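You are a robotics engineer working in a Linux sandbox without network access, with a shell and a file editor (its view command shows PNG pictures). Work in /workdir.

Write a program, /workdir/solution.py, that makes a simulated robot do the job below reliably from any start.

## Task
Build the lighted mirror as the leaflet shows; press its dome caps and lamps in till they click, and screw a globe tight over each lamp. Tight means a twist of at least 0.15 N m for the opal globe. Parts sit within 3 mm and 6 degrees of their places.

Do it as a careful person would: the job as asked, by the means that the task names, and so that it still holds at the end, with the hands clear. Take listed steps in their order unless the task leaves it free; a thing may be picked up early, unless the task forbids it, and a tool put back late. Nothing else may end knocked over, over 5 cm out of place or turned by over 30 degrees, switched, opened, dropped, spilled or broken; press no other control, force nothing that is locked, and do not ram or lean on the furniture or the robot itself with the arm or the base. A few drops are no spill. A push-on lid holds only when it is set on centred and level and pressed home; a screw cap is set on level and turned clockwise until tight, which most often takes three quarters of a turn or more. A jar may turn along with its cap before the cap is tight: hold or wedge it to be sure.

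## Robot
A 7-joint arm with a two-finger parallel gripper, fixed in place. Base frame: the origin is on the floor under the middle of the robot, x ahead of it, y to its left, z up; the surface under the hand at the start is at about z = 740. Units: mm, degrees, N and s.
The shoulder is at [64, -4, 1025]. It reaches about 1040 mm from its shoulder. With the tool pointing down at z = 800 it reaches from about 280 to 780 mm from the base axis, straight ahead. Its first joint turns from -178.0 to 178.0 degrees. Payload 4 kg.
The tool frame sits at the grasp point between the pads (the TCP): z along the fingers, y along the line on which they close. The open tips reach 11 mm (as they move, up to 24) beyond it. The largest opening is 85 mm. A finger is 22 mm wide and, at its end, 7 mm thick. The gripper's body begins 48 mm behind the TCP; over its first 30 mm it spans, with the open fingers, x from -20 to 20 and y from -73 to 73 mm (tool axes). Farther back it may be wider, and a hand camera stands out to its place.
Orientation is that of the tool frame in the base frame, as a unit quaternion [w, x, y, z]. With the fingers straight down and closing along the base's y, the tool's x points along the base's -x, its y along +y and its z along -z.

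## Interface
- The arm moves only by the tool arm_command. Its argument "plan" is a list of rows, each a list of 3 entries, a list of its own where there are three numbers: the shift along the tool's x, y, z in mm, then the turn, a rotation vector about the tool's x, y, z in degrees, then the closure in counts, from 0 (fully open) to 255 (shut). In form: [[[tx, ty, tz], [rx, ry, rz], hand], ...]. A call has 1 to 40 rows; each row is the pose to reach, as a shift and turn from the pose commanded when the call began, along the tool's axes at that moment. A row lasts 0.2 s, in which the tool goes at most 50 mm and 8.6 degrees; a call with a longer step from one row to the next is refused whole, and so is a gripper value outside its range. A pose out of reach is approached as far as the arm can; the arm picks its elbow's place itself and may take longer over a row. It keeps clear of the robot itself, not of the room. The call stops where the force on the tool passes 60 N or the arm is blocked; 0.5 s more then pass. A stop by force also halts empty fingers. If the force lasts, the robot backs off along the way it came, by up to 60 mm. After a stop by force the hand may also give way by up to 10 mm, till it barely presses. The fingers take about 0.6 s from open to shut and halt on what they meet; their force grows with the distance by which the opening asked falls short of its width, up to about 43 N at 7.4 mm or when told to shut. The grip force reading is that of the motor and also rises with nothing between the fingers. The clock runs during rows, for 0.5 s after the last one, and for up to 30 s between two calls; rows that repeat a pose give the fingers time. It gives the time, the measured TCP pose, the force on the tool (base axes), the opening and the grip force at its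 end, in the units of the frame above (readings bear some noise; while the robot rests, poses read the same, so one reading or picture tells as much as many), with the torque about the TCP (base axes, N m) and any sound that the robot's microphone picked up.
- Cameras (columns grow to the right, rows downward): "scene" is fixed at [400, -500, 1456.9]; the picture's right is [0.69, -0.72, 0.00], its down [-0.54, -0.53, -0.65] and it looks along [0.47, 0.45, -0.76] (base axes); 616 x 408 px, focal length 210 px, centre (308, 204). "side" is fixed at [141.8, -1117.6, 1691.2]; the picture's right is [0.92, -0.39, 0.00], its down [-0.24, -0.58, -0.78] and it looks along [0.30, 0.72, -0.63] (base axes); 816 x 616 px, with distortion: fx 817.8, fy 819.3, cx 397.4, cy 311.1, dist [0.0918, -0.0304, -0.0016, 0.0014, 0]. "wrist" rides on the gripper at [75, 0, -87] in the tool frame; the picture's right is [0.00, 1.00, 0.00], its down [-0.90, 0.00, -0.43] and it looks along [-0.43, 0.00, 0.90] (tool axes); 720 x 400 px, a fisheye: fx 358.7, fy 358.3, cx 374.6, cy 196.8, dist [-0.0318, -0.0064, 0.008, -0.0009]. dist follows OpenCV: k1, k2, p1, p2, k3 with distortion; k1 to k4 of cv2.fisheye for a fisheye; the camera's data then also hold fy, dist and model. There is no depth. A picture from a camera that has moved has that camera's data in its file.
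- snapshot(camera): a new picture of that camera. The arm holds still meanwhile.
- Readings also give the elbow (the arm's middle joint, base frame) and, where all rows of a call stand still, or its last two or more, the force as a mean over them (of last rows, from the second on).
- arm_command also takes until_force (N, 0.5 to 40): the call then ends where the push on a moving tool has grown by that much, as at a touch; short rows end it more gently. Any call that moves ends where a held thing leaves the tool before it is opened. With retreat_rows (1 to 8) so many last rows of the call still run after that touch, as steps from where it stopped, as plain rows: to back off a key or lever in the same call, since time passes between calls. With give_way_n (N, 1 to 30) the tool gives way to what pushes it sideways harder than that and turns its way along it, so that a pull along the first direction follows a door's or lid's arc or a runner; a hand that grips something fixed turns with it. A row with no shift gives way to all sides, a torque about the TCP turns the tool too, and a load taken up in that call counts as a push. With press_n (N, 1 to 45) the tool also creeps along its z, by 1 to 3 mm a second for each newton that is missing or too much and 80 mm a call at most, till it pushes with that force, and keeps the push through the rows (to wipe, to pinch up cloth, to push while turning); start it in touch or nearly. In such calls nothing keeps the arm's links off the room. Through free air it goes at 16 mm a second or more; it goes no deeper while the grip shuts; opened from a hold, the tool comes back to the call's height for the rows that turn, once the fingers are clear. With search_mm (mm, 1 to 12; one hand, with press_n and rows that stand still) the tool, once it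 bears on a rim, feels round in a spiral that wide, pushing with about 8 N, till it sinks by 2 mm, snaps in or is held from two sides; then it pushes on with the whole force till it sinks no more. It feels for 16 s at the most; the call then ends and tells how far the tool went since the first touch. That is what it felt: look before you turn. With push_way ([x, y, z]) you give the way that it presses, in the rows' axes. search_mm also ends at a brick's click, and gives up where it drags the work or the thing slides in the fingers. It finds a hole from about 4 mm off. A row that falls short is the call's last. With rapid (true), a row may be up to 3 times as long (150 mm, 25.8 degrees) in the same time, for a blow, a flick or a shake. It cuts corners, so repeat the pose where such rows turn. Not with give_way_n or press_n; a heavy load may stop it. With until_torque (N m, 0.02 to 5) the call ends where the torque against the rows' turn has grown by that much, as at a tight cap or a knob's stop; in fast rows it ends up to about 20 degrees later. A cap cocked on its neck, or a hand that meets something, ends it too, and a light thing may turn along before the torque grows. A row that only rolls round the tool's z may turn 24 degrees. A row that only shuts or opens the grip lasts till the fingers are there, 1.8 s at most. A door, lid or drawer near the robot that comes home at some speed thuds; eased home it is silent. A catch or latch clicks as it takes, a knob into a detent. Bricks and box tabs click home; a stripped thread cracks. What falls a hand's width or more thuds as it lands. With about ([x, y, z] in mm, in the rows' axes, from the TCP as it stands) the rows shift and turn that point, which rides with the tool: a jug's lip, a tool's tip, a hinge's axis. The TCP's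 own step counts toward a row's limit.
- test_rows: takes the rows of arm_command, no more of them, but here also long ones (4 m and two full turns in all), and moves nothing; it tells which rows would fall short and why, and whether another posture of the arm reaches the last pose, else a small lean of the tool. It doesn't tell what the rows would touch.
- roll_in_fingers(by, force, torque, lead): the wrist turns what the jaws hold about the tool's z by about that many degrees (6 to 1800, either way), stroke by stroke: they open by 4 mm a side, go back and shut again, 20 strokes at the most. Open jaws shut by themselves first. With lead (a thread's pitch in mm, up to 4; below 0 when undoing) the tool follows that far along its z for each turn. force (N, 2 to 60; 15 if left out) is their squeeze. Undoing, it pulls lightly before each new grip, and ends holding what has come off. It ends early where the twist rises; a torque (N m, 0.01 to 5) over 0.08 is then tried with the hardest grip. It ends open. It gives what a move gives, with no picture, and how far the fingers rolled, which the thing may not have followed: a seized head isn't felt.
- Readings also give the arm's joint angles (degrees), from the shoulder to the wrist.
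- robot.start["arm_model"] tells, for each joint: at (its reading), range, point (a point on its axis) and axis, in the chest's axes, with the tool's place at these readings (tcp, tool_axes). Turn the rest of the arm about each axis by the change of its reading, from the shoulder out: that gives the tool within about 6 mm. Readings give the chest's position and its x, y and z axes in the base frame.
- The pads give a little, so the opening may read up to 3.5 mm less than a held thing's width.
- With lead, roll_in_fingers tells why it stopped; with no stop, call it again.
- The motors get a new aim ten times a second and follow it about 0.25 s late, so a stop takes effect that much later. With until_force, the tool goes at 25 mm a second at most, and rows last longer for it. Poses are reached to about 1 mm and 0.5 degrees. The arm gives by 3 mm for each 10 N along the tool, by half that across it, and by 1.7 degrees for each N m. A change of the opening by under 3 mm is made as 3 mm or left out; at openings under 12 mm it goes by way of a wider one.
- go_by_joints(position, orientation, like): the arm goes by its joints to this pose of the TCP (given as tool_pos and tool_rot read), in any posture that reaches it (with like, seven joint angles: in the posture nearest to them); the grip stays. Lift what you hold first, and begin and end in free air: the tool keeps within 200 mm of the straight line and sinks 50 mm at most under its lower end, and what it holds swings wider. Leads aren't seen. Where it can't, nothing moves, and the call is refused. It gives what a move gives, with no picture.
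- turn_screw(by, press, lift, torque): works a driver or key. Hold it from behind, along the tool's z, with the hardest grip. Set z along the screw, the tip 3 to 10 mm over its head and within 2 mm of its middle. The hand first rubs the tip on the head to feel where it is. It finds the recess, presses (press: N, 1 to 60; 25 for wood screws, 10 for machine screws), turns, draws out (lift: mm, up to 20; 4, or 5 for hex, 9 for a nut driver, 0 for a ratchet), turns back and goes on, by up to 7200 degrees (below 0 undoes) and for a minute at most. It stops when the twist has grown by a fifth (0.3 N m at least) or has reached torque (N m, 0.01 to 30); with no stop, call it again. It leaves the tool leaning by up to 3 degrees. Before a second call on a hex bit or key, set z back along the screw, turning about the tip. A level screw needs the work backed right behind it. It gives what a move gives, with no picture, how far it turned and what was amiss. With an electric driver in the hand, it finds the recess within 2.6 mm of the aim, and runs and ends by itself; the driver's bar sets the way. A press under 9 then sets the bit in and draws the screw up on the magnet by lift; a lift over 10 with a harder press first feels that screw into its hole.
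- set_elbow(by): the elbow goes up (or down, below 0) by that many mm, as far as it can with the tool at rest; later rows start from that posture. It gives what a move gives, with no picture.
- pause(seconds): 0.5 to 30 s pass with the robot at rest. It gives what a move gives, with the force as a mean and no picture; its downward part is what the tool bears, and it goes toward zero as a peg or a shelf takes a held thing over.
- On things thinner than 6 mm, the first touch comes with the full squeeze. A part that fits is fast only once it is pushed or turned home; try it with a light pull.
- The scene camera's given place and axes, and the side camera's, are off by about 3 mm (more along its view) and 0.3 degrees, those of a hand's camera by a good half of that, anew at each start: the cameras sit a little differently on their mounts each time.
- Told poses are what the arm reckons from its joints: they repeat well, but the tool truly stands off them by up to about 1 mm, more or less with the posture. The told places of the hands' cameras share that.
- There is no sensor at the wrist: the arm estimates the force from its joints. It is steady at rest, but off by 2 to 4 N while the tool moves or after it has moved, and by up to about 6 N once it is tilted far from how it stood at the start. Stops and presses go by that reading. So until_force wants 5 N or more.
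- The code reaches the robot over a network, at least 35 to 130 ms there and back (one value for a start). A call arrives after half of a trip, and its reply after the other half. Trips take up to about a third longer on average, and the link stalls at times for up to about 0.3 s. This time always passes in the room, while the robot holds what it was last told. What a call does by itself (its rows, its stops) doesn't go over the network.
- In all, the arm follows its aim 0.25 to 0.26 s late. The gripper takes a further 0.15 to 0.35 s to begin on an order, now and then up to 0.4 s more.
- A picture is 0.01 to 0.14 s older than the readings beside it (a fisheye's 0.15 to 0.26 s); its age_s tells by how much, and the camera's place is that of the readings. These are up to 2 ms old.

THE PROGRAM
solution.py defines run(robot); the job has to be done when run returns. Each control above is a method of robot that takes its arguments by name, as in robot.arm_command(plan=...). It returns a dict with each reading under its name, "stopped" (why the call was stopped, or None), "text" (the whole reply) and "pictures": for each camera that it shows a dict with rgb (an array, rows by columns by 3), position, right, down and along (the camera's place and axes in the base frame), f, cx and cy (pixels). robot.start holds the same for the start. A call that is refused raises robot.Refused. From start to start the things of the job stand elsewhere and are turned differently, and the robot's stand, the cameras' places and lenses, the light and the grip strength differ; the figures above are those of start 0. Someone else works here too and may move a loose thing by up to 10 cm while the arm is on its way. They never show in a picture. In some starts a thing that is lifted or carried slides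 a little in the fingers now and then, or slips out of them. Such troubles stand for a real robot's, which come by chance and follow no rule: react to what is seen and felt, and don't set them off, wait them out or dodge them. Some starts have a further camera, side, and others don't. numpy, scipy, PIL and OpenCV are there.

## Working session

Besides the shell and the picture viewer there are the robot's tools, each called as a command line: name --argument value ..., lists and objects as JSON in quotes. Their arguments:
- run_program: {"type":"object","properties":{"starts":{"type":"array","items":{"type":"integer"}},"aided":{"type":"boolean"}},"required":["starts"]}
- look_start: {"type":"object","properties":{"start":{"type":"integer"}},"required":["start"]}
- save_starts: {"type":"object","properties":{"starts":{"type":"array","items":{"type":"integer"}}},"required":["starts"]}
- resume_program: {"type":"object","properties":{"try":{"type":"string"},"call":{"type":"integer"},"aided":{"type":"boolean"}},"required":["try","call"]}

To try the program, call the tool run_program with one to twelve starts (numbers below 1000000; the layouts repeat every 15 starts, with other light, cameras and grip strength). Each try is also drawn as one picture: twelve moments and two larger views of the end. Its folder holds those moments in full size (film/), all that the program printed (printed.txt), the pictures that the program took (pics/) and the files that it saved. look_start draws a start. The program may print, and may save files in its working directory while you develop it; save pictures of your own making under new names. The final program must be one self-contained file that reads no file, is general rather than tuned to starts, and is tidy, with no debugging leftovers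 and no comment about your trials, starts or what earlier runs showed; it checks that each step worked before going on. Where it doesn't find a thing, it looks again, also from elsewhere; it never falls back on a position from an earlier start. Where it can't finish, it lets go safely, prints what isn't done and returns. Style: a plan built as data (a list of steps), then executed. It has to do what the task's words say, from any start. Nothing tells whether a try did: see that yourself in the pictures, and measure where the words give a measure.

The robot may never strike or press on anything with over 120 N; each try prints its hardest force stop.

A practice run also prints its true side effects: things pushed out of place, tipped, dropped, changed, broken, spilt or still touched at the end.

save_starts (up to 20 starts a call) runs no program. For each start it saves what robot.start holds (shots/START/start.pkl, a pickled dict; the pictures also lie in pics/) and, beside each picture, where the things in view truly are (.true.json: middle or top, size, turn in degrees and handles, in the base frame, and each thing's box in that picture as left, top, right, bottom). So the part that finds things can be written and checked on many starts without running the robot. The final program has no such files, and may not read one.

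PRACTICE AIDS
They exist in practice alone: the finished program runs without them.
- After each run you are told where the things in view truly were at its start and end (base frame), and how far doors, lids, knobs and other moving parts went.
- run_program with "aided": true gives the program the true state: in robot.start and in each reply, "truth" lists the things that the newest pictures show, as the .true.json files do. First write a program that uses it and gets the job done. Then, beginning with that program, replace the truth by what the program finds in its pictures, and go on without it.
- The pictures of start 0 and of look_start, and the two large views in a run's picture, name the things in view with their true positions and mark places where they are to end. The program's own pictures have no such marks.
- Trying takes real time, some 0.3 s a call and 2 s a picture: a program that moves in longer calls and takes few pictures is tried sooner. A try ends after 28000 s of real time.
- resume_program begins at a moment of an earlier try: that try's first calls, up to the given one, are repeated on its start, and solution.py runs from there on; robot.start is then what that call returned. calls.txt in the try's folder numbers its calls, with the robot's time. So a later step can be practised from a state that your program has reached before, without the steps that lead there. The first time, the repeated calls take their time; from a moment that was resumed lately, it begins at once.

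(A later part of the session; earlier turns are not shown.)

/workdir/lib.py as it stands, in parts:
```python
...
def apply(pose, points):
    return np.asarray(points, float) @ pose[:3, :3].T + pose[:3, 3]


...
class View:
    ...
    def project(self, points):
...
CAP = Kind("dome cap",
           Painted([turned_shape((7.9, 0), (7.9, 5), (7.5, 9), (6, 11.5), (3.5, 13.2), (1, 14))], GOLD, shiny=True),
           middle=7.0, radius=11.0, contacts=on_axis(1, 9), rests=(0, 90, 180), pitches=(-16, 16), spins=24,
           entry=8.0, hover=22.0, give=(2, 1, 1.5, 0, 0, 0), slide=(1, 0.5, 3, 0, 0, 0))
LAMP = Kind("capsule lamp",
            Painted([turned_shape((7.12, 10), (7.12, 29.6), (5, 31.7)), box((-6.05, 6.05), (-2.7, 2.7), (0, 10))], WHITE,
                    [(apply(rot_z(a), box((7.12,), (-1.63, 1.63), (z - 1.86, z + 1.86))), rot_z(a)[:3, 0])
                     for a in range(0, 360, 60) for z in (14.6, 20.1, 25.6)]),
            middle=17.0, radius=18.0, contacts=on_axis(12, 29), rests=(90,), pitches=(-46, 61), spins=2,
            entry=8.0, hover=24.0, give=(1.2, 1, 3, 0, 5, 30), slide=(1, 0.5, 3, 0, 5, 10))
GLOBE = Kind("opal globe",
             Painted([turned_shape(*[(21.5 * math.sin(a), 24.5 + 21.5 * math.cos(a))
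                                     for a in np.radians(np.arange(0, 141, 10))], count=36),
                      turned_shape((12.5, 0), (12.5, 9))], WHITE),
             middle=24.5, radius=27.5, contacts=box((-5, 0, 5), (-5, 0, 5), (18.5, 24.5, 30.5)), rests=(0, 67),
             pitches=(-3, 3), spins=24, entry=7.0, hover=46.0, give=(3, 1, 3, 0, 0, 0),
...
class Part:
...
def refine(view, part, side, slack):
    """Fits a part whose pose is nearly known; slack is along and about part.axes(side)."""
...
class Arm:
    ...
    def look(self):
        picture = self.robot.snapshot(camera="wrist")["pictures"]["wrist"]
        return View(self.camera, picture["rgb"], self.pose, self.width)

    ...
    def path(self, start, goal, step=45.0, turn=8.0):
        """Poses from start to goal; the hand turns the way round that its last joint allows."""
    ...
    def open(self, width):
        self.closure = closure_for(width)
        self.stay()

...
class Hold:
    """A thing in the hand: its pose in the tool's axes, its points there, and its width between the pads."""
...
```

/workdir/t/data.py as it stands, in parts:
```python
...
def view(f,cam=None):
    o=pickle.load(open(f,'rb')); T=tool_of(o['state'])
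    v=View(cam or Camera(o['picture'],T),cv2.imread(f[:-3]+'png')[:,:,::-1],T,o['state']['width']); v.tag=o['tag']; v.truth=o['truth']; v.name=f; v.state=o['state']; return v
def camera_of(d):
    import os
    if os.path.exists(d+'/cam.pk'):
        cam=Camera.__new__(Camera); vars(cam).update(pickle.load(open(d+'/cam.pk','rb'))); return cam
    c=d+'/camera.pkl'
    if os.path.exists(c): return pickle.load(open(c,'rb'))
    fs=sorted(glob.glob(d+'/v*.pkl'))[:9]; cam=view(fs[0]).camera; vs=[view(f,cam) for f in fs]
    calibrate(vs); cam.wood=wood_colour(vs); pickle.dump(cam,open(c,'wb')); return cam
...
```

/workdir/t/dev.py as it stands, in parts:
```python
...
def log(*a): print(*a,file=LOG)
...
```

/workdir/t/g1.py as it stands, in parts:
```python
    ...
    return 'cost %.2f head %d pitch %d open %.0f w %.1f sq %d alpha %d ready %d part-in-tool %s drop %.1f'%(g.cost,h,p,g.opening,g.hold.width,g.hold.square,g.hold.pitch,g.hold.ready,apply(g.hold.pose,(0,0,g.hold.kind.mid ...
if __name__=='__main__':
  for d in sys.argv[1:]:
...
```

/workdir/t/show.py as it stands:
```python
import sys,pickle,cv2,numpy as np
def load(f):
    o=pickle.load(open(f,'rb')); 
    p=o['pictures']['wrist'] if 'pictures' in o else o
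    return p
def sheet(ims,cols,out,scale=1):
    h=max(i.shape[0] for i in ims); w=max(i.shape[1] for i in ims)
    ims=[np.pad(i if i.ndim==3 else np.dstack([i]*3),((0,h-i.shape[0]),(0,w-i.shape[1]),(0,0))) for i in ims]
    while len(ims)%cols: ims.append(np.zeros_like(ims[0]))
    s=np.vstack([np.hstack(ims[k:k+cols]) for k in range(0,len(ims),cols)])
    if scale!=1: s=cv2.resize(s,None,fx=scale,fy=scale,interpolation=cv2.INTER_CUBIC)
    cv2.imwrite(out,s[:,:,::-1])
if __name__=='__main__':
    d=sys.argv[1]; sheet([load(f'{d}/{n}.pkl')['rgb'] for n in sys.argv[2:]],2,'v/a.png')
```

run_program --starts '[0,3]' --aided true

```text
start 0: the program ran to its end; ended at 424 s after 139 calls; force stops 0; side effects: none; picture: runs/012_start0/film.png
truly, at the start (base frame, mm): mirror frame middle [619.0, -105.0, 757.0], turned -90.0 degrees; mirror pane middle [595.0, -370.0, 767.0], turned -90.0 degrees; dome cap middle [686.0, -543.0, 747.0], turned -87.0 degrees; dome cap middle [765.0, -417.0, 747.0], turned 152.0 degrees; dome cap middle [421.0, -501.0, 747.0], turned -66.0 degrees; dome cap middle [820.0, -344.0, 747.0], turned -104.0 degrees; capsule lamp middle [766.0, 193.0, 747.0], turned 166.0 degrees; capsule lamp middle [622.0, 338.0, 747.0], turned 171.0 degrees; capsule lamp middle [692.0, 329.0, 747.0], turned -45.0 degrees; capsule lamp middle [451.0, -26.0, 747.0], turned 151.0 degrees; capsule lamp middle [757.0, 244.0, 747.0], turned -69.0 degrees; capsule lamp middle [497.0, 313.0, 755.0], turned -33.0 degrees; opal globe middle [612.0, 272.0, 771.0], turned -90.0 degrees; opal globe middle [613.0, 198.0, 771.0], turned -90.0 degrees; opal globe middle [437.0, 80.0, 763.0], turned 170.0 degrees; opal globe middle [583.0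, 119.0, 771.0], turned -146.0 degrees
truly, at the end (base frame, mm): mirror frame middle [619.0, -105.0, 757.0], turned -90.0 degrees; mirror pane middle [619.0, -105.0, 773.0], turned -90.0 degrees; dome cap middle [686.0, -543.0, 747.0], turned -87.0 degrees; dome cap middle [765.0, -417.0, 747.0], turned 152.0 degrees; dome cap middle [699.0, -45.0, 773.0], turned -171.0 degrees; dome cap middle [820.0, -344.0, 747.0], turned -104.0 degrees; capsule lamp middle [766.0, 193.0, 747.0], turned 166.0 degrees; capsule lamp middle [622.0, 338.0, 747.0], turned 171.0 degrees; capsule lamp middle [692.0, 329.0, 747.0], turned -45.0 degrees; capsule lamp middle [413.0, -368.0, 747.0], turned 29.0 degrees; capsule lamp middle [757.0, 244.0, 747.0], turned -69.0 degrees; capsule lamp middle [409.0, -339.0, 747.0], turned 135.0 degrees; opal globe middle [612.0, 272.0, 771.0], turned -90.0 degrees; opal globe middle [613.0, 198.0, 771.0], turned -90.0 degrees; opal globe middle [437.0, 80.0, 763.0], turned 170.0 degrees; opal globe middle [583.0, 119.0, 771.0], turned -146.0 degrees
Trouble: the capsule lamp did not click.
Trouble: the capsule lamp did not click.
Not done: press in lamp 1; screw on globe 1.

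start 3: the program ran to its end; ended at 454 s after 144 calls; force stops 0; side effects: none; picture: runs/012_start3/film.png
truly, at the start (base frame, mm): mirror frame middle [649.0, -152.0, 757.0], turned -85.0 degrees; mirror pane middle [662.0, -421.0, 767.0], turned -92.0 degrees; dome cap middle [747.0, -525.0, 755.0], turned -27.0 degrees; dome cap middle [453.0, -560.0, 747.0], turned 123.0 degrees; dome cap middle [428.0, -295.0, 747.0], turned 71.0 degrees; dome cap middle [548.0, -607.0, 747.0], turned 96.0 degrees; capsule lamp middle [729.0, 188.0, 755.0], turned -88.0 degrees; capsule lamp middle [474.0, 220.0, 747.0], turned -115.0 degrees; capsule lamp middle [548.0, 291.0, 747.0], turned -61.0 degrees; capsule lamp middle [500.0, 110.0, 747.0], turned -141.0 degrees; capsule lamp middle [547.0, 175.0, 755.0], turned -79.0 degrees; capsule lamp middle [510.0, 220.0, 747.0], turned 106.0 degrees; opal globe middle [655.0, 214.0, 771.0], turned -90.0 degrees; opal globe middle [655.0, 140.0, 771.0], turned -90.0 degrees; opal globe middle [387.0, 82.0, 763.0], turned 45.0 degrees; opal globe middle [375.0, -10.0, 763.0], turned -92.0 degrees
truly, at the end (base frame, mm): mirror frame middle [646.0, -153.0, 757.0], turned -85.0 degrees; mirror pane middle [645.0, -153.0, 773.0], turned -85.0 degrees; dome cap middle [747.0, -525.0, 755.0], turned -27.0 degrees; dome cap middle [453.0, -560.0, 747.0], turned 123.0 degrees; dome cap middle [720.0, -86.0, 773.0], turned 151.0 degrees; dome cap middle [548.0, -607.0, 747.0], turned 96.0 degrees; capsule lamp middle [729.0, 188.0, 755.0], turned -88.0 degrees; capsule lamp middle [474.0, 220.0, 747.0], turned -115.0 degrees; capsule lamp middle [450.0, -289.0, 747.0], turned -177.0 degrees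; capsule lamp middle [464.0, -410.0, 747.0], turned 23.0 degrees; capsule lamp middle [547.0, 175.0, 755.0], turned -79.0 degrees; capsule lamp middle [510.0, 220.0, 747.0], turned 106.0 degrees; opal globe middle [655.0, 214.0, 771.0], turned -90.0 degrees; opal globe middle [655.0, 140.0, 771.0], turned -90.0 degrees; opal globe middle [387.0, 82.0, 763.0], turned 45.0 degrees; opal globe middle [375.0, -10.0, 763.0], turned -92.0 degrees
Trouble: the capsule lamp did not click.
Trouble: the arm fell short of a pose.
Trouble: the arm fell short of a pose.
Trouble: the arm fell short of a pose.
Trouble: the capsule lamp did not click.
Not done: press in lamp 1; screw on globe 1.
```

```bash
cd /workdir; cat > t/lg.sh <<'P'
#!/bin/bash
# t/lg.sh RUN from to : log lines between calls
awk -v a=${2:-0} -v b=${3:-99999} '/^#/{n=substr($1,2)+0} n>=a && n<=b' /workdir/runs/$1/log.txt | grep -v ' snap ' | sed -e 's/ Tz [-0-9.]*//;s/, /,/g;s/ arm_//;s/  */ /g;s/stopped: //' -e "s/'until_force'/uf/" | cut -c1-${W:-210}
P
chmod +x t/lg.sh; t/lg.sh 012_start0 21 105
```

```text
= frame fit 0.81 [-0.07 1.24 -0.11] [-0.21 -0.01 -0.27] dTRUE [ -1.1 0.2 -17.1] tilt 0 yaw -90.0
= pane fit 0.83 [-1.34 0.92 0.2 ] [-0.65 0.4 0.02] dTRUE [ -0.3 0.9 -10.8] tilt 0 yaw -90.0
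= table [ 617.9 -104.8 740. ] [('dome cap',4,4),('capsule lamp',6,6),('opal globe',6,6)] [] mount [ 74.82 2.99 -89.08] weak []
#22 12 t 53.0 r74 [576.4,-104.4,855.1] F [1.4,0.6,0.9] w 85.1 j [8,43,34,86,-26,59,-58]
= frame fit 0.96 [0.24 0.03 0.61] [0.06 0.11 0.14] dTRUE [ -0.8 0.3 -16.4] tilt 0 yaw -90.0
#24 9 t 55.7 r78 [553.7,-369.0,844.6] F [1.6,0.9,2.0] w 85.1 j [-22,54,32,64,-27,69,-37]
= pane fit 0.78 [-0.03 -0.4 0.22] [ 0.37 -0.36 -0.03] dTRUE [ -0.4 0.5 -10.6] tilt 0 yaw -90.0
#26 3 t 57.1 r80 [553.7,-369.2,812.7] F [1.4,-0.1,0.3] w 66.3 j [-23,56,31,65,-28,66,-36]
#27 12 {uf: 7.0} t 60.2 r83 [553.8,-369.7,784.1] F [1.6,0.4,2.2] w 65.9 j [-23,58,30,66,-29,62,-35]
= lowered -0.3 [ 0.2 -0.2]
#28 1 t 61.9 r86 [553.8,-369.8,784.5] F [1.4,2.6,1.6] w 49.6 j [-23,58,30,66,-29,62,-36]
#29 6 t 63.8 r88 [553.4,-369.5,814.4] F [2.1,0.6,-0.1] w 49.6 j [-23,56,31,65,-28,66,-36]
#30 13 t 67.1 r92 [576.7,-105.3,820.0] F [1.0,-0.7,-0.2] w 49.6 j [7,46,33,88,-28,55,-56]
= pane fit 0.68 [ 0.53 -0.14 -1.12] [0.09 0.21 0.18] dTRUE [ -0.9 -0.5 -12.2] tilt 0 yaw -90.0
#32 4 t 68.7 r96 [576.7,-104.2,811.3] F [0.1,1.9,0.2] w 49.6 j [7,46,32,89,-29,53,-55]
#33 16 {uf: 7.0} t 72.5 r101 [576.5,-104.5,790.7] F [1.7,2.1,3.6] w 49.6 j [7,48,31,90,-30,50,-55]
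= lowered -0.9 [-0.1 -0.2]
#34 1 t 73.8 r103 [576.4,-104.4,789.7] F [0.7,2.0,2.5] w 66.3 j [7,48,31,90,-30,50,-55]
#35 7 t 75.8 r105 [576.9,-104.6,859.5] F [1.7,0.0,0.8] w 85.1 j [8,43,34,86,-26,59,-58]
= frame fit 0.95 [ 0.04 -0.35 0.68] [-0.01 0.02 -0.13] dTRUE [ -0.8 -0.1 -16.3] tilt 0 yaw -90.0
= pane fit 0.83 [ 0.42 0.21 -0.29] [-0.18 0.09 0.28] dTRUE [ -0.4 0.1 -10.6] tilt 0 yaw -90.0
=== STEP press_in dome cap call 36
#37 11 t 83.5 r118 [462.7,-400.2,811.3] F [0.6,2.1,0.2] w 85.1 j [-34,39,11,112,-14,0,0]
#39 7 t 85.7 r121 [317.4,-505.4,810.9] F [1.4,0.6,1.2] w 85.1 j [-74,39,-10,112,1,0,12]
= inspected dome cap [-196.1 -396.3 7. ] tilt 0.0 like 0.83 dTRUE [-0.7 0.6 0. ] tilt 0 yaw -66.0
= grasp 0.37 ('at [-197.6 -396.3 24.9] head 0 pitch 0',np.float64(33.799999999999955),'hold [ 1.5 0. 17.94] alpha 0.0 skew 0.0 roll 0.0',True)
#41 11 t 90.9 r129 [418.5,-500.7,805.7] F [2.2,0.6,0.8] w 33.2 j [-62,56,-16,65,15,61,45]
= refine dome cap [-197. -396.9 6.5] tilt 0.0 like 0.97 dTRUE [-1.6 -0.1 -0.5] tilt 0 yaw -66.0 moved [-0.9 -0.7 -0.5]
#43 3 t 92.3 r133 [418.8,-501.1,794.9] F [0.6,1.0,3.0] w 33.6 j [-62,57,-16,65,15,61,45]
#44 15 {uf: 7.0} t 96.0 r136 [419.1,-500.8,763.2] F [0.3,0.9,5.7] w 33.6 j [-61,59,-15,66,16,57,45]
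= lowered -1.7 [0.3 0.3]
#45 1 t 97.2 r138 [420.1,-500.8,764.0] F [1.8,2.7,6.5] w 16.0 j [-61,59,-15,66,16,57,45]
#46 5 t 98.8 r141 [418.4,-500.9,806.1] F [2.0,-0.4,-2.4] w 16.0 j [-62,56,-16,64,15,62,46]
= refine dome cap [-199.7 -395.7 46.8] tilt 0.2 like 0.89 dTRUE [-3.2 1.2 -2.2] tilt 0 yaw -66.0 moved [-3.1 1.1 -1.3]
= held hold [-1.56 -1.08 19.27] alpha -0.0 skew 0.0 roll 0.0
#48 21 t 104.0 r151 [697.1,-46.3,814.0] F [0.6,0.0,2.1] w 16.0 j [2,57,14,58,-13,66,-94]
= refine dome cap [82.8 63.3 50. ] tilt 0.3 like 0.26 dTRUE [ 3.3 4.9 -7. ] tilt 1 yaw -171.0 moved [ 2.7 3. -4.7]
= held hold [-1.56 -1.08 19.27] alpha -0.0 skew 0.0 roll 0.0
= frame fit 0.94 [ 0.08 -0.64 1.3 ] [-0.2 0.04 0.05] dTRUE [ -0.7 -0.7 -15.7] tilt 0 yaw -90.0
#50 3 t 105.5 r155 [697.0,-47.1,807.4] F [2.4,0.7,2.0] w 16.0 j [2,58,14,58,-13,65,-94]
= present (80,60) at [78.6 58.8 53.3] head -104 pitch 0
#51 13 {uf: 7.0} t 108.7 r160 [698.0,-45.5,791.5] F [1.4,3.1,3.9] w 16.0 j [2,59,14,59,-14,64,-93]
= lowered -1.8 [0.9 1.7]
= lowered -1.0 [1.6 2.1]
#53 1 t 114.0 r171 [698.7,-45.3,789.9] F [2.1,-0.2,5.4] w 24.3 j [2,59,14,59,-14,64,-94]
#54 5 t 115.6 r173 [699.2,-44.6,834.6] F [1.4,0.7,0.8] w 24.3 j [2,56,15,56,-13,69,-94]
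=== STEP press_in capsule lamp call 54
#55 16 t 122.2 r181 [428.0,-113.5,829.7] F [2.1,1.9,2.2] w 85.1 j [-26,29,-12,115,10,36,4]
#57 7 t 124.4 r184 [439.8,66.8,829.2] F [1.6,0.3,1.5] w 85.1 j [1,30,-12,115,10,36,-24]
= inspected capsule lamp [-166.7 78. 7.4] tilt 91.2 like 0.84 dTRUE [ 0.9 -1.1 0.4] tilt 90 yaw 151.0
= grasp 3.09 ('at [-163.7 76.2 25. ] head -29 pitch 0',np.float64(32.23969965098817),'hold [-3.5 0. 17.59] alpha 91.2 skew 0.0 roll 0.4',False)
#59 6 t 127.8 r190 [455.1,-29.5,804.4] F [2.0,0.2,0.4] w 32.9 j [-8,33,-5,115,5,32,-30]
= refine capsule lamp [-167.3 78.3 7. ] tilt 91.2 like 0.96 dTRUE [ 0.3 -0.8 -0. ] tilt 90 yaw 151.0 moved [-0.6 0.3 -0.4]
#61 3 t 129.4 r193 [454.7,-29.1,794.4] F [1.5,0.4,1.6] w 32.9 j [-7,34,-4,115,5,31,-30]
#62 15 {uf: 7.0} t 133.0 r196 [454.6,-29.4,763.4] F [0.9,1.3,5.9] w 32.9 j [-7,38,-4,116,5,26,-30]
= lowered -1.6 [-0.3 -0.5]
#63 1 t 134.7 r198 [455.0,-29.5,764.4] F [1.2,-0.2,9.5] w 14.1 j [-7,38,-4,116,5,26,-30]
#64 5 t 136.3 r200 [454.8,-29.0,805.8] F [2.8,-0.2,-0.3] w 14.1 j [-8,33,-4,115,4,33,-30]
= refine capsule lamp [-168.8 78.8 47.5] tilt 91.8 like 0.96 dTRUE [-1.2 -0.3 -0.5] tilt 90 yaw -117.0 moved [-2. 1. -0.7]
= held hold [-5.75 0.17 18.31] alpha 91.9 skew 0.1 roll -1.4
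= rest 2.78 at [-201.6 -195.7 25.6] head -119 pitch 1
#66 15 t 146.0 r220 [415.9,-301.3,795.4] F [1.6,1.4,-0.8] w 14.1 j [-26,40,19,102,-17,40,-66]
#67 16 {uf: 7.0} t 149.3 r225 [416.4,-301.4,764.9] F [1.0,1.9,1.4] w 14.1 j [-27,44,18,103,-18,36,-64] stopped in row 13: TOUCH
= lowered -0.7 [ 0.5 -0.7]
#68 3 t 150.5 r227 [416.4,-301.3,764.9] F [1.1,1.8,1.3] w 14.1 j [-27,44,18,103,-18,36,-64]
#69 1 t 151.7 r228 [416.4,-301.3,764.8] F [1.0,2.0,0.8] w 27.9 j [-27,44,18,103,-18,36,-64]
#70 6 t 153.6 r230 [416.7,-301.1,815.4] F [0.3,1.1,1.0] w 27.9 j [-26,38,21,101,-16,43,-66]
#71 13 t 157.0 r233 [349.2,-352.0,830.0] F [2.2,0.7,2.8] w 85.1 j [-53,35,-2,102,2,43,9]
#73 7 t 159.2 r237 [463.7,-212.9,828.7] F [2.7,0.2,0.7] w 85.1 j [-29,35,-1,102,1,42,-13]
= inspected capsule lamp [-201.2 -192.4 7.2] tilt 90.4 like 1.00 dTRUE [-1.6 -1.4 0.2] tilt 90 yaw 150.0
= grasp 2.50 ('at [-206.8 -202.2 25.7] head -119 pitch -44',np.float64(32.2232935454486),'hold [ 5.07 -0. 21.07] alpha 45.4 skew -0.0 roll 17.8',True)
#75 15 t 164.5 r244 [410.4,-307.1,805.2] F [-0.7,-0.2,0.4] w 32.9 j [-65,56,-2,84,-36,73,-35]
= refine capsule lamp [-200. -190. 6.2] tilt 90.4 like 0.99 dTRUE [-0.4 1.1 -0.8] tilt 90 yaw 150.0 moved [ 1.2 2.5 -1. ]
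#77 3 t 166.2 r247 [410.6,-307.2,796.1] F [0.0,1.1,3.5] w 32.9 j [-65,57,-2,84,-36,72,-35]
#78 15 {uf: 7.0} t 169.8 r251 [410.5,-307.7,764.2] F [-1.1,3.1,6.9] w 32.9 j [-65,60,-2,83,-37,70,-33]
= lowered -1.5 [-0. -0.6]
#79 1 t 171.2 r252 [410.9,-308.3,764.8] F [0.0,0.7,9.4] w 14.1 j [-65,60,-2,83,-37,70,-33]
#80 5 t 172.9 r254 [410.9,-307.4,806.5] F [0.3,1.6,1.4] w 14.1 j [-65,55,-2,84,-36,73,-35]
= refine capsule lamp [-199. -190.9 48.6] tilt 78.7 like 0.31 dTRUE [ 0.5 -0.9 -1.4] tilt 90 yaw 149.0 moved [2. 1.8 0.6]
= held hold [ 2.85 -0.85 22.43] alpha 33.8 skew -0.0 roll -2.6
#82 18 t 177.8 r262 [698.4,-205.3,823.6] F [0.8,0.5,1.5] w 14.1 j [12,62,36,62,3,56,-84]
= refine capsule lamp [ 81.3 -114.7 66. ] tilt 1.4 like 0.98 dTRUE [-0.8 -1.8 -0. ] tilt 11 yaw 122.0 moved [-0.7 -0.6 -0.6]
= held hold [ 3.02 -0.08 23.28] alpha 35.3 skew -0.1 roll -1.5
= frame fit 0.89 [-0.37 1.05 0.91] [ 0. 0. -0.03] dTRUE [ -1.1 0.3 -16.1] tilt 0 yaw -90.0
#84 3 t 179.7 r267 [699.2,-202.5,816.9] F [2.2,1.0,1.1] w 14.1 j [13,64,37,62,3,56,-86]
= present (82,-114) at [ 81.4 -98.4 61.1] head -88 pitch 35
#85 13 {uf: 7.0} t 182.5 r270 [699.1,-203.4,807.3] F [1.4,0.5,-0.2] w 14.1 j [13,65,37,62,3,55,-87] stopped in row 11: TOUCH
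= lowered 6.2 [0.2 0. ]
#86 10 {'press_n': 10,'search_mm': 3} t 193.1 r290 [691.2,-200.0,807.0] F [-2.0,-5.3,9.0] w 14.1 j [15,65,38,64,4,54,-89] the tool went since the first touch: [-8.0,3.6,-0.3]
#87 10 {'press_n': 10,'search_mm': 5} t 202.1 r307 [685.6,-197.6,799.6] F [1.4,1.4,1.0] w 14.1 j [14,62,36,68,2,50,-86] the tool went since the first touch: [-5.6,2.1,-7.4] stopped in row 10: it sank and bears 
#88 18 {uf: 26} t 205.9 r314 [685.9,-197.1,799.4] F [-0.6,0.4,3.8] w 14.1 j [14,63,36,68,2,50,-87] stopped in row 16: TOUCH
= lowered -0.2 [0.3 0.5]
#89 20 {uf: 38} t 210.6 r322 [686.2,-197.1,799.2] F [-11.1,6.5,36.2] w 14.1 j [15,63,37,68,3,49,-87]
= lowered -0.2 [0.6 0.5]
!!! TROUBLE the capsule lamp did not click
#90 5 t 212.2 r324 [685.2,-197.4,815.6] F [1.1,0.8,0.8] w 14.1 j [14,61,36,68,2,51,-85]
= rest 1.77 at [-216.6 -236.2 35. ] head 0 pitch 33
#91 20 t 246.8 r414 [399.7,-338.6,804.9] F [0.9,-0.3,1.5] w 14.1 j [-96,51,-49,118,42,9,24]
#92 16 {uf: 7.0} t 250.7 r419 [400.6,-339.9,773.3] F [-1.1,2.0,2.1] w 14.1 j [-93,53,-43,119,43,4,24] stopped in row 16: TOUCH
= lowered -1.7 [0.3 0.1]
#93 3 t 251.9 r421 [400.7,-340.0,773.2] F [-0.9,1.9,2.1] w 14.1 j [-93,53,-43,119,44,4,24]
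#94 1 t 253.1 r422 [400.7,-340.0,773.2] F [-0.7,1.7,1.5] w 28.3 j [-93,53,-43,119,44,4,24]
#95 6 t 254.9 r423 [400.8,-340.5,823.5] F [0.4,0.9,-0.4] w 28.3 j [-98,50,-53,118,40,13,25]
#96 21 t 260.0 r427 [450.5,345.1,1024.0] F [1.6,-0.2,0.9] w 85.1 j [9,33,-56,81,32,71,-25]
#97 go_b 0 t 263.3 r430 [451.1,344.7,1024.7] F [0.9,0.4,0.3] w 85.1 j [42,23,1,82,0,65,0]
#99 12 t 266.5 r434 [464.8,-31.3,1024.9] F [1.2,1.2,0.3] w 85.1 j [12,8,19,104,-3,59,3]
#101 12 t 269.8 r438 [453.1,-403.1,1024.3] F [0.3,3.2,1.4] w 85.1 j [-25,31,36,74,-20,71,15]
#103 7 t 272.0 r441 [606.6,-352.8,1027.6] F [0.2,1.1,0.0] w 85.1 j [-15,32,32,75,-24,53,16]
#105 11 t 275.0 r445 [599.7,-25.2,1028.0] F [1.7,0.8,1.5] w 85.1 j [16,17,24,97,-12,44,10]
```

```bash
cd /workdir && sed -i "s/grep -v ' snap '/grep -v '^#[0-9]* snap '/" t/lg.sh && cat > t/h1.py <<'P'
# held-part pictures of runs with the fitted outline
from t.data import *
import os
KINDS={k.name:k for k in (CAP,LAMP,GLOBE)}
def held(d):
    cam=camera_of(d)
    for f in sorted(glob.glob(d+'/h*.pk')):
        name,pose,width=pickle.load(open(f,'rb')); v=view(d+'/v'+os.path.basename(f)[1:5]+'.pkl',cam)
        yield v,Hold(KINDS[name],pose,width)
def outline_on(v,part,im,s,col=(0,255,0)):
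    for piece in part.kind.look.pieces:
        h=cv2.convexHull(v.project(apply(part.pose,piece)).astype(np.float32))
        cv2.polylines(im,[np.round(((h+.5)*s-.5)*16).astype(np.int32)],True,col,1,cv2.LINE_AA,4)
def tile(v,parts,r=55,s=3):
    im=cv2.resize(v.rgb,None,fx=s,fy=s,interpolation=cv2.INTER_CUBIC)
    for p,col in zip(parts,[(0,255,0),(255,0,0),(0,0,255)]): outline_on(v,p,im,s,col)
    c=np.round(v.project(parts[0].centre)*s).astype(int); im=np.pad(im,((r*s,r*s),(r*s,r*s),(0,0)))
    im=im[c[1]:c[1]+2*r*s,c[0]:c[0]+2*r*s].copy(); cv2.putText(im,v.name[5:-4].replace('_start','/'),(2,14),0,.5,(255,255,0),1); return im
if __name__=='__main__':
    ims=[]
    for d in sys.argv[1:]:
        for v,h in held('runs/'+d):
            p=Part(h.kind,v.tool@h.pose); q=refine(v,p,v.tool[:3,1],h.kind.give); ims.append(tile(v,[p,q]))
    sheet(ims,5,'v/a.png')
P
python3 -m t.h1 012_start0 012_start3; t/lg.sh 012_start0 105 | grep '^=\|!!!\|heard'
```

```text
= frame fit 0.72 [-0.05 0.84 0.68] [-0.14 -0.6 -0.31] dTRUE [ -1.1 -0.2 -16.3] tilt 0 yaw -90.0
= table [ 617.9 -105.2 740. ] [('dome cap',3,3),('capsule lamp',6,6),('opal globe',6,6)] [] mount [ 74.82 2.99 -89.08] weak [('capsule lamp',array([-34.8,240.9, 15.4]),0.6)]
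= inspected capsule lamp [-124.6 415.7 14. ] tilt 90.8 like 0.83 dTRUE [-1.4 -1.8 -1. ] tilt 90 yaw -33.0
= grasp 3.43 ('at [-133.6 402.4 35.4] head -124 pitch -37',np.float64(24.19610332700026),'hold [ 0.29 0. 26.68] alpha 53.3 skew 0.0 roll -10.5',True)
= refine capsule lamp [-122.8 418.2 13.8] tilt 90.8 like 0.98 dTRUE [ 0.4 0.7 -1.2] tilt 90 yaw -33.0 moved [ 1.8 2.5 -0.3]
= lowered -1.9 [-0.1 0.2]
= refine capsule lamp [-122.2 417.2 55.3] tilt 74.7 like 0.38 dTRUE [ 1. 0.7 -1.7] tilt 89 yaw -19.0 moved [2.1 2.5 0.3]
= held hold [-2.5 -0.34 28.43] alpha 37.2 skew -0.9 roll -58.1
= refine capsule lamp [ 82.8 -114.8 69.2] tilt 2.1 like 1.00 dTRUE [ 2.1 -2.4 1.2] tilt 15 yaw 146.0 moved [ 1. -0.9 2.2]
= held hold [-0.11 -0.16 27.42] alpha 35.3 skew -0.9 roll -62.7
= frame fit 0.94 [-0.36 0.16 -0.18] [0.01 0.02 0.14] dTRUE [ -1.4 0. -17.2] tilt 0 yaw -90.0
= present (82,-114) at [ 67.4 -107.2 65.2] head -27 pitch 35
= lowered 8.1 [1. 0.4]
= lowered -1.1 [ 3.3 -1.7]
= lowered 9.1 [12. -5.2]
!!! TROUBLE the capsule lamp did not click
= rest 1.81 at [-200.9 -220. 39.6] head -89 pitch 34
= lowered -6.2 [0.5 0.1]
```

View /workdir/v/a.png

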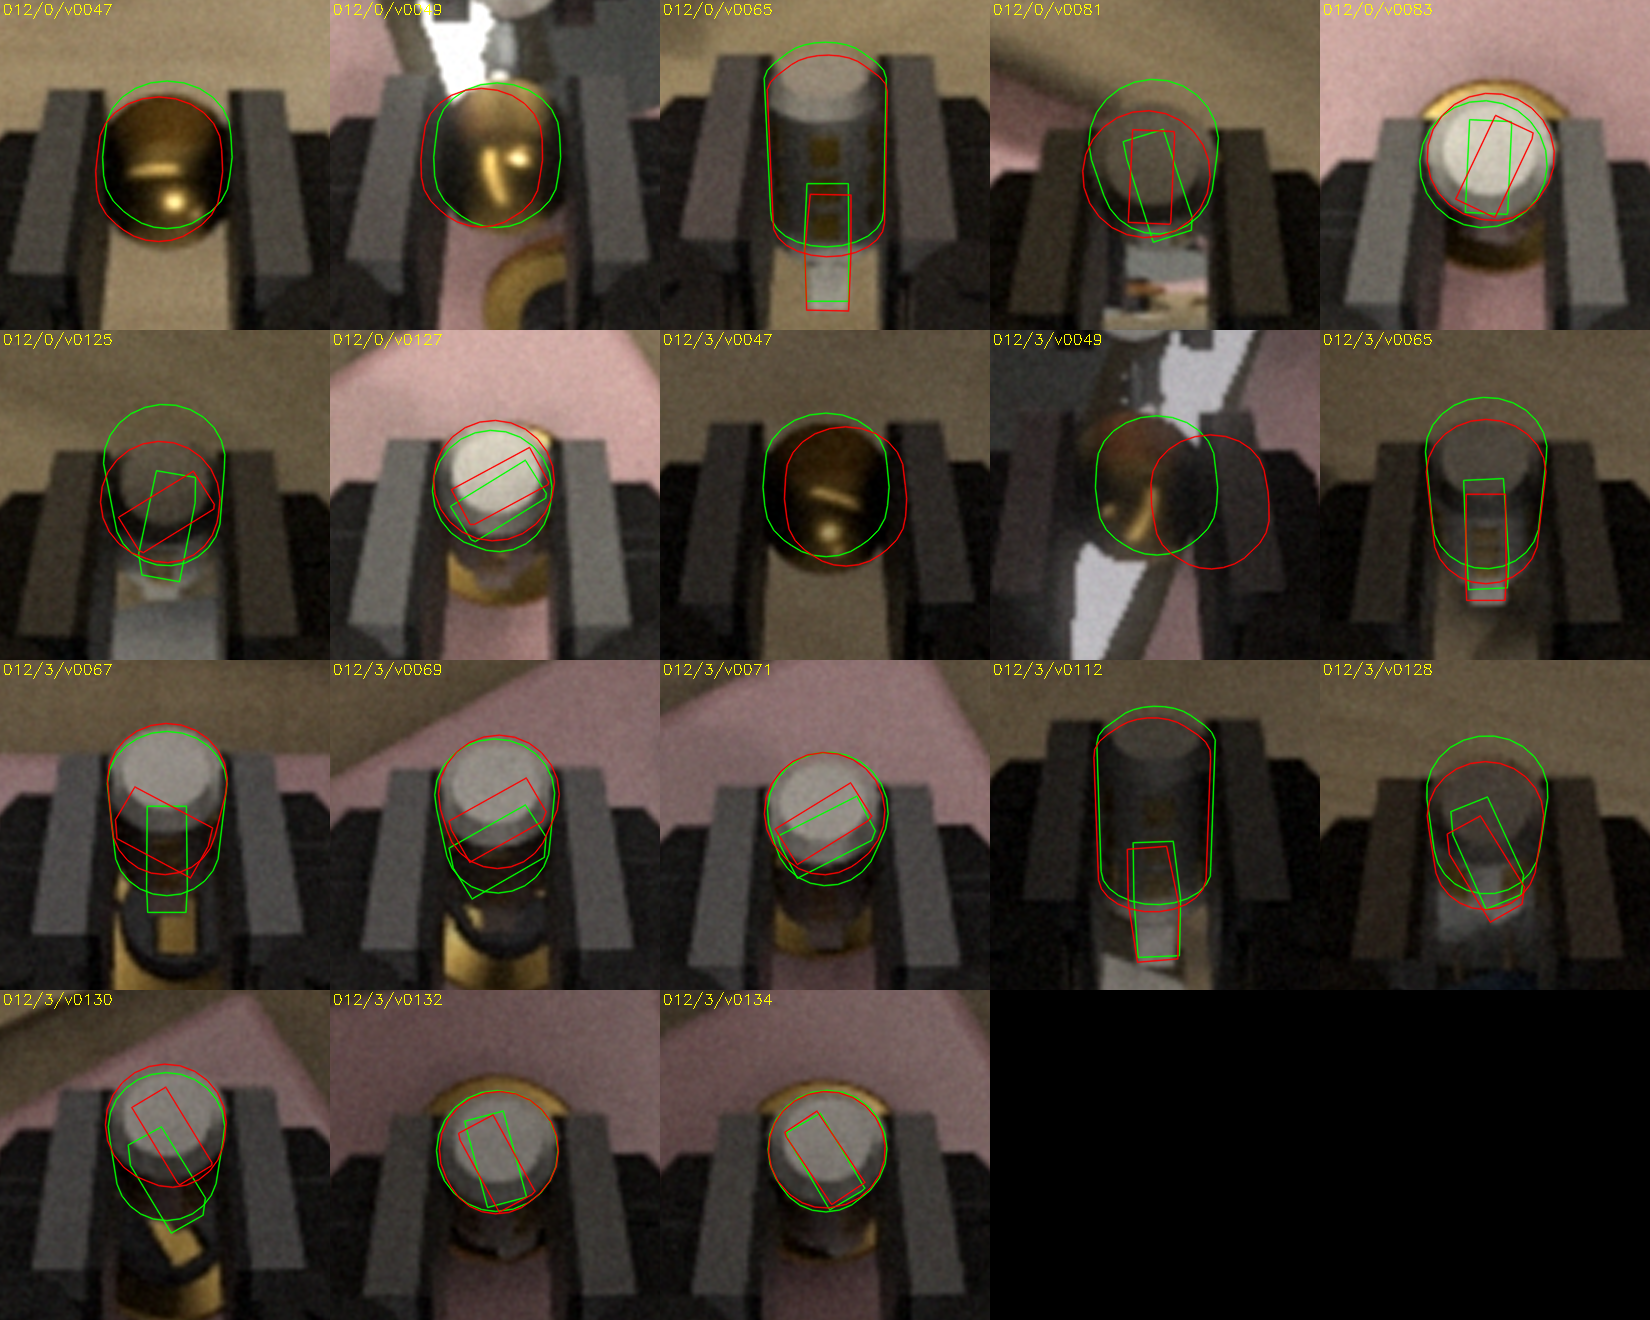

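```bash
cd /workdir && ls runs; ls runs/005_start0 runs/005_start0/pics | head -60; cat t/e3.py; t/lg.sh 012_start3 54 75
```

```text
002_start0
003_start0
004_start0
005_start0
006_start0
007_start1
007_start4
007_start5
007_start7
008_start14
008_start5
008_start7
009_start0
010_start3
011_start0
011_start3
012_start0
012_start3
runs/005_start0:
calls.txt
film
film.png
g0.pkl
g1.pkl
g2.pkl
g3.pkl
g5.pkl
l0.pkl
l1.pkl
l10.pkl
l2.pkl
l3.pkl
l4.pkl
l5.pkl
l6.pkl
l7.pkl
l8.pkl
l9.pkl
pics
printed.txt
solution.py

runs/005_start0/pics:
000_scene.json
000_scene.png
000_side.json
000_side.png
000_wrist.json
000_wrist.png
004_wrist.json
004_wrist.png
008_wrist.json
008_wrist.png
011_wrist.json
011_wrist.png
020_wrist.json
020_wrist.png
022_wrist.json
022_wrist.png
026_wrist.json
026_wrist.png
029_wrist.json
029_wrist.png
032_wrist.json
032_wrist.png
034_wrist.json
034_wrist.png
035_wrist.json
035_wrist.png
039_wrist.json
039_wrist.png
040_wrist.json
040_wrist.png
042_wrist.json
042_wrist.png
045_wrist.json
045_wrist.png
048_wrist.json
def lampR(yaw):  # lying, blade toward yaw, blade on edge
    h=Rz(yaw)@V(1,0,0); z=-h; x=V(0,0,1); return np.column_stack([x,np.cross(z,x),z])
def run(robot):
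    a=Arm(robot); t0=time.time()
    a.home((500,-100,1000),0)
    a.move([451,-26,820],H(-29),hand=cnt(34))
    c,yaw=a.find('lamp',V(451,-26),'wrist')
    c=c-4*(Rz(yaw)@V(1,0,0))
    a.move(c+[0,0,90],H(yaw))
    a.fine(c+[0,0,40],H(yaw)); a.snap('l0')
    a.fine(c+[0,0,19],H(yaw)); a.grip(255); a.snap('l1')
    a.rel([0,0,80]); a.move([440,-200,846],H(0)); a.move([440,-200,816],H(90))
    a.fine([440,-200,772],H(90)); a.rel([0,0,-12],step=2,until_force=6); a.grip(cnt(30)); a.snap('l2')
    a.rel([0,0,50])
    c,yaw=a.find('lamp',V(440,-200),'wrist')
    R=H(90,60); o=c+V(0,8,0)
    corner=o+V(0,-12,-6); p=corner-R@V(-11,0,24.2)
    a.move(p+[0,0,60],R); a.fine(p+[0,0,15],R); a.snap('l3')
    a.rel([0,0,-20],step=2,until_force=6); print('touch',a.p-p); a.fine(a.cp+[0,0,1.0],R); a.snap('l4')
    a.grip(255); a.snap('l5')
    Ro=lampR(90); rel_R=a.R.T@Ro; rel_p=a.R.T@(o-a.p); print(rel_p)
    a.rel([0,0,80]); a.snap('l6'); a.find('lamp',V(440,-200),'wrist')
    Rt=H(90,-30)
    s=V(536,10,774); p=s-Rt@rel_p
    a.move(p+[0,0,60],Rt); a.fine(p+[0,0,12],Rt); a.snap('l7'); a.find('lamp',s,'wrist')
    a.rel([0,0,-16],step=1.5,until_force=6); print('touch',a.p-p); a.snap('l8')
    a.still(10,press_n=25,search_mm=4,push_way=[float(x) for x in Rt.T@V(0,0,-1)]); print('end',a.p-p); a.snap('l9')
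    a.grip(cnt(30)); a.rel([0,0,60]); a.snap('l10'); a.find('lamp',s,'wrist')
    # globe
    a.move([437,80,900],H(0),hand=cnt(70)); c,_=a.find('globe',V(437,80),'wrist'); a.fine(c+[0,0,50],H(0)); a.snap('g0')
    a.fine(c+[0,0,11],H(0)); a.grip(255); a.snap('g1')
    a.rel([0,0,90]); a.move([536,10,864],H(0)); a.fine([536,10,838],H(0)); a.snap('g2')
    a.rel([0,0,-45],step=3,until_force=6); a.snap('g3'); a.still(3); a.find('globe',s,'wrist')
    for i in range(8):
        o=a.call('arm_command',plan=[[[0,0,0],[0,0,10*k],255] for k in range(1,16)],press_n=6,until_torque=0.25); a.find('globe',s,'wrist'); print(a.last['joint angles'])
        if o['stopped']: break
        a.grip(cnt(56)); a.call('arm_command',plan=[[[0,0,0],[0,0,-22.5*k],a.hand] for k in range(1,8)]); a.grip(255)
    a.grip(cnt(70)); a.rel([0,0,60]); a.snap('g5'); print(time.time()-t0)
#54 5 t 118.0 r174 [721.5,-83.5,822.6] F [0.1,-0.9,0.5] w 24.7 j [-18,64,-32,46,30,75,104]
=== STEP press_in capsule lamp call 54
#55 15 t 125.5 r183 [502.8,19.0,829.3] F [1.0,0.6,0.6] w 84.7 j [-5,35,-10,104,8,42,4]
#57 7 t 127.5 r186 [459.2,193.7,828.7] F [0.7,-0.2,-0.6] w 84.7 j [20,35,-9,104,7,42,-18]
= inspected capsule lamp [-126.4 274. 7.1] tilt 90.1 like 0.83 dTRUE [0.9 1.8 0.1] tilt 90 yaw -141.0
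= grasp 2.38 ('at [-118.1 279.7 27.2] head 34 pitch -29',np.float64(32.222189863830465),'hold [ 1.31 0. 22.45] alpha 60.1 skew -0.0 roll 2.9',True)
#59 8 t 131.1 r192 [508.8,118.4,807.0] F [0.1,0.5,-0.1] w 32.4 j [15,58,-11,68,17,85,9]
= refine capsule lamp [-128. 273. 5.8] tilt 90.1 like 0.86 dTRUE [-0.6 0.6 -1.2] tilt 90 yaw -141.0 moved [-1.5 -1.1 -1.4]
#61 3 t 132.5 r194 [509.1,118.7,796.8] F [1.0,0.1,0.3] w 32.4 j [16,58,-11,68,17,84,9]
#62 15 {uf: 7.0} t 136.1 r198 [509.1,118.1,764.9] F [-1.1,0.1,5.5] w 32.9 j [16,61,-10,68,17,81,8]
= lowered -2.3 [ 0.4 -0.1]
#63 1 t 137.7 r200 [510.0,119.0,766.0] F [1.7,0.3,5.7] w 13.9 j [16,61,-11,69,17,81,8]
#64 5 t 139.2 r202 [508.8,118.1,808.0] F [0.5,0.0,0.8] w 13.9 j [15,57,-11,68,17,85,9]
= refine capsule lamp [-128.8 272.3 48.9] tilt 88.3 like 0.86 dTRUE [ 0.6 0.9 -0.1] tilt 90 yaw -44.0 moved [-2.4 -1.9 1. ]
= held hold [-1.84 0. 23.06] alpha 58.4 skew -0.0 roll -0.0
#66 22 t 144.9 r212 [739.5,-238.8,821.2] F [-0.1,-0.3,-0.3] w 13.9 j [18,76,43,55,20,56,-102]
= refine capsule lamp [ 83. -115.3 68.1] tilt 6.4 like 0.76 dTRUE [ 0.4 -1.2 0.1] tilt 2 yaw 96.0 moved [ 0.2 -1.8 0.5]
= held hold [-0.44 -0.04 24.3 ] alpha 52.0 skew -1.2 roll -59.4
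= frame fit 0.85 [-0.77 0.91 0.52] [ 0.02 -0.09 0.1 ] dTRUE [ -0.6 1.9 -16.5] tilt 0 yaw -85.0
#68 17 t 149.5 r221 [703.8,-22.3,822.7] F [-0.7,-0.9,-1.3] w 13.9 j [48,65,60,112,31,-22,-90]
= refine capsule lamp [ 83.8 112.1 68.7] tilt 11.0 like 0.91 dTRUE [ 2.6 -1.5 1.7] tilt 8 yaw 156.0 moved [ 1.6 -1.3 1.2]
= held hold [ 1.73 0.39 25.14] alpha 41.3 skew 0.1 roll -62.8
= frame fit 0.96 [-0.26 -1.13 0.63] [-0.1 0.17 -0.11] dTRUE [ -0.8 0.7 -16.4] tilt 0 yaw -85.0
#70 12 t 153.1 r228 [723.1,-251.4,824.9] F [-0.1,0.9,-1.1] w 13.9 j [7,56,46,95,73,-28,-97]
= refine capsule lamp [ 83.1 -114.7 67. ] tilt 4.7 like 0.98 dTRUE [ 4.4 -0.8 -0. ] tilt 19 yaw 159.0 moved [ 0.9 -0.1 -0.2]
= held hold [ 2.26 0.12 25.9 ] alpha 36.7 skew 0.2 roll -60.3
= frame fit 0.93 [-0.06 0.47 -0.6 ] [0.03 0.03 0. ] dTRUE [ -0.8 1.2 -17.6] tilt 0 yaw -85.0
#72 3 t 154.9 r232 [724.2,-250.4,817.9] F [0.2,1.2,-0.9] w 13.9 j [6,56,46,91,91,-27,-117]
= present (82,-114) at [ 66.8 -105.2 61.7] head -29 pitch 36
#73 13 {uf: 7.0} t 157.2 r236 [722.6,-249.9,809.8] F [-2.0,1.0,0.9] w 13.9 j [6,57,45,91,90,-27,-115] stopped in row 9: TOUCH
= lowered 8.1 [-0.7 0.3]
#74 10 {'press_n': 10,'search_mm': 3} t 162.0 r245 [716.9,-249.1,801.8] F [-0.4,0.2,-1.8] w 13.9 j [6,57,43,93,83,-25,-108] the tool went since the first touch: [-6.1,0.7,-8.3] stopped in row 10: it sank and be
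#75 18 {uf: 26} t 166.3 r252 [717.9,-249.7,800.0] F [-3.1,2.8,0.5] w 13.9 j [5,57,42,94,78,-24,-103] stopped in row 18: TOUCH
= lowered -1.8 [ 1. -0.6]
```

```bash
cd /workdir && python3 - <<'P'
import sys; sys.path.insert(0,'t')
from show import *
ims=[cv2.resize(np.ascontiguousarray(load('runs/005_start0/%s.pkl'%n)['rgb'][110:290,290:450]),None,fx=3,fy=3,interpolation=cv2.INTER_CUBIC) for n in ['l3','l5','l6','l7','l8','l9']]
sheet(ims,3,'v/a.png')
P
```

```text
(no output)
```

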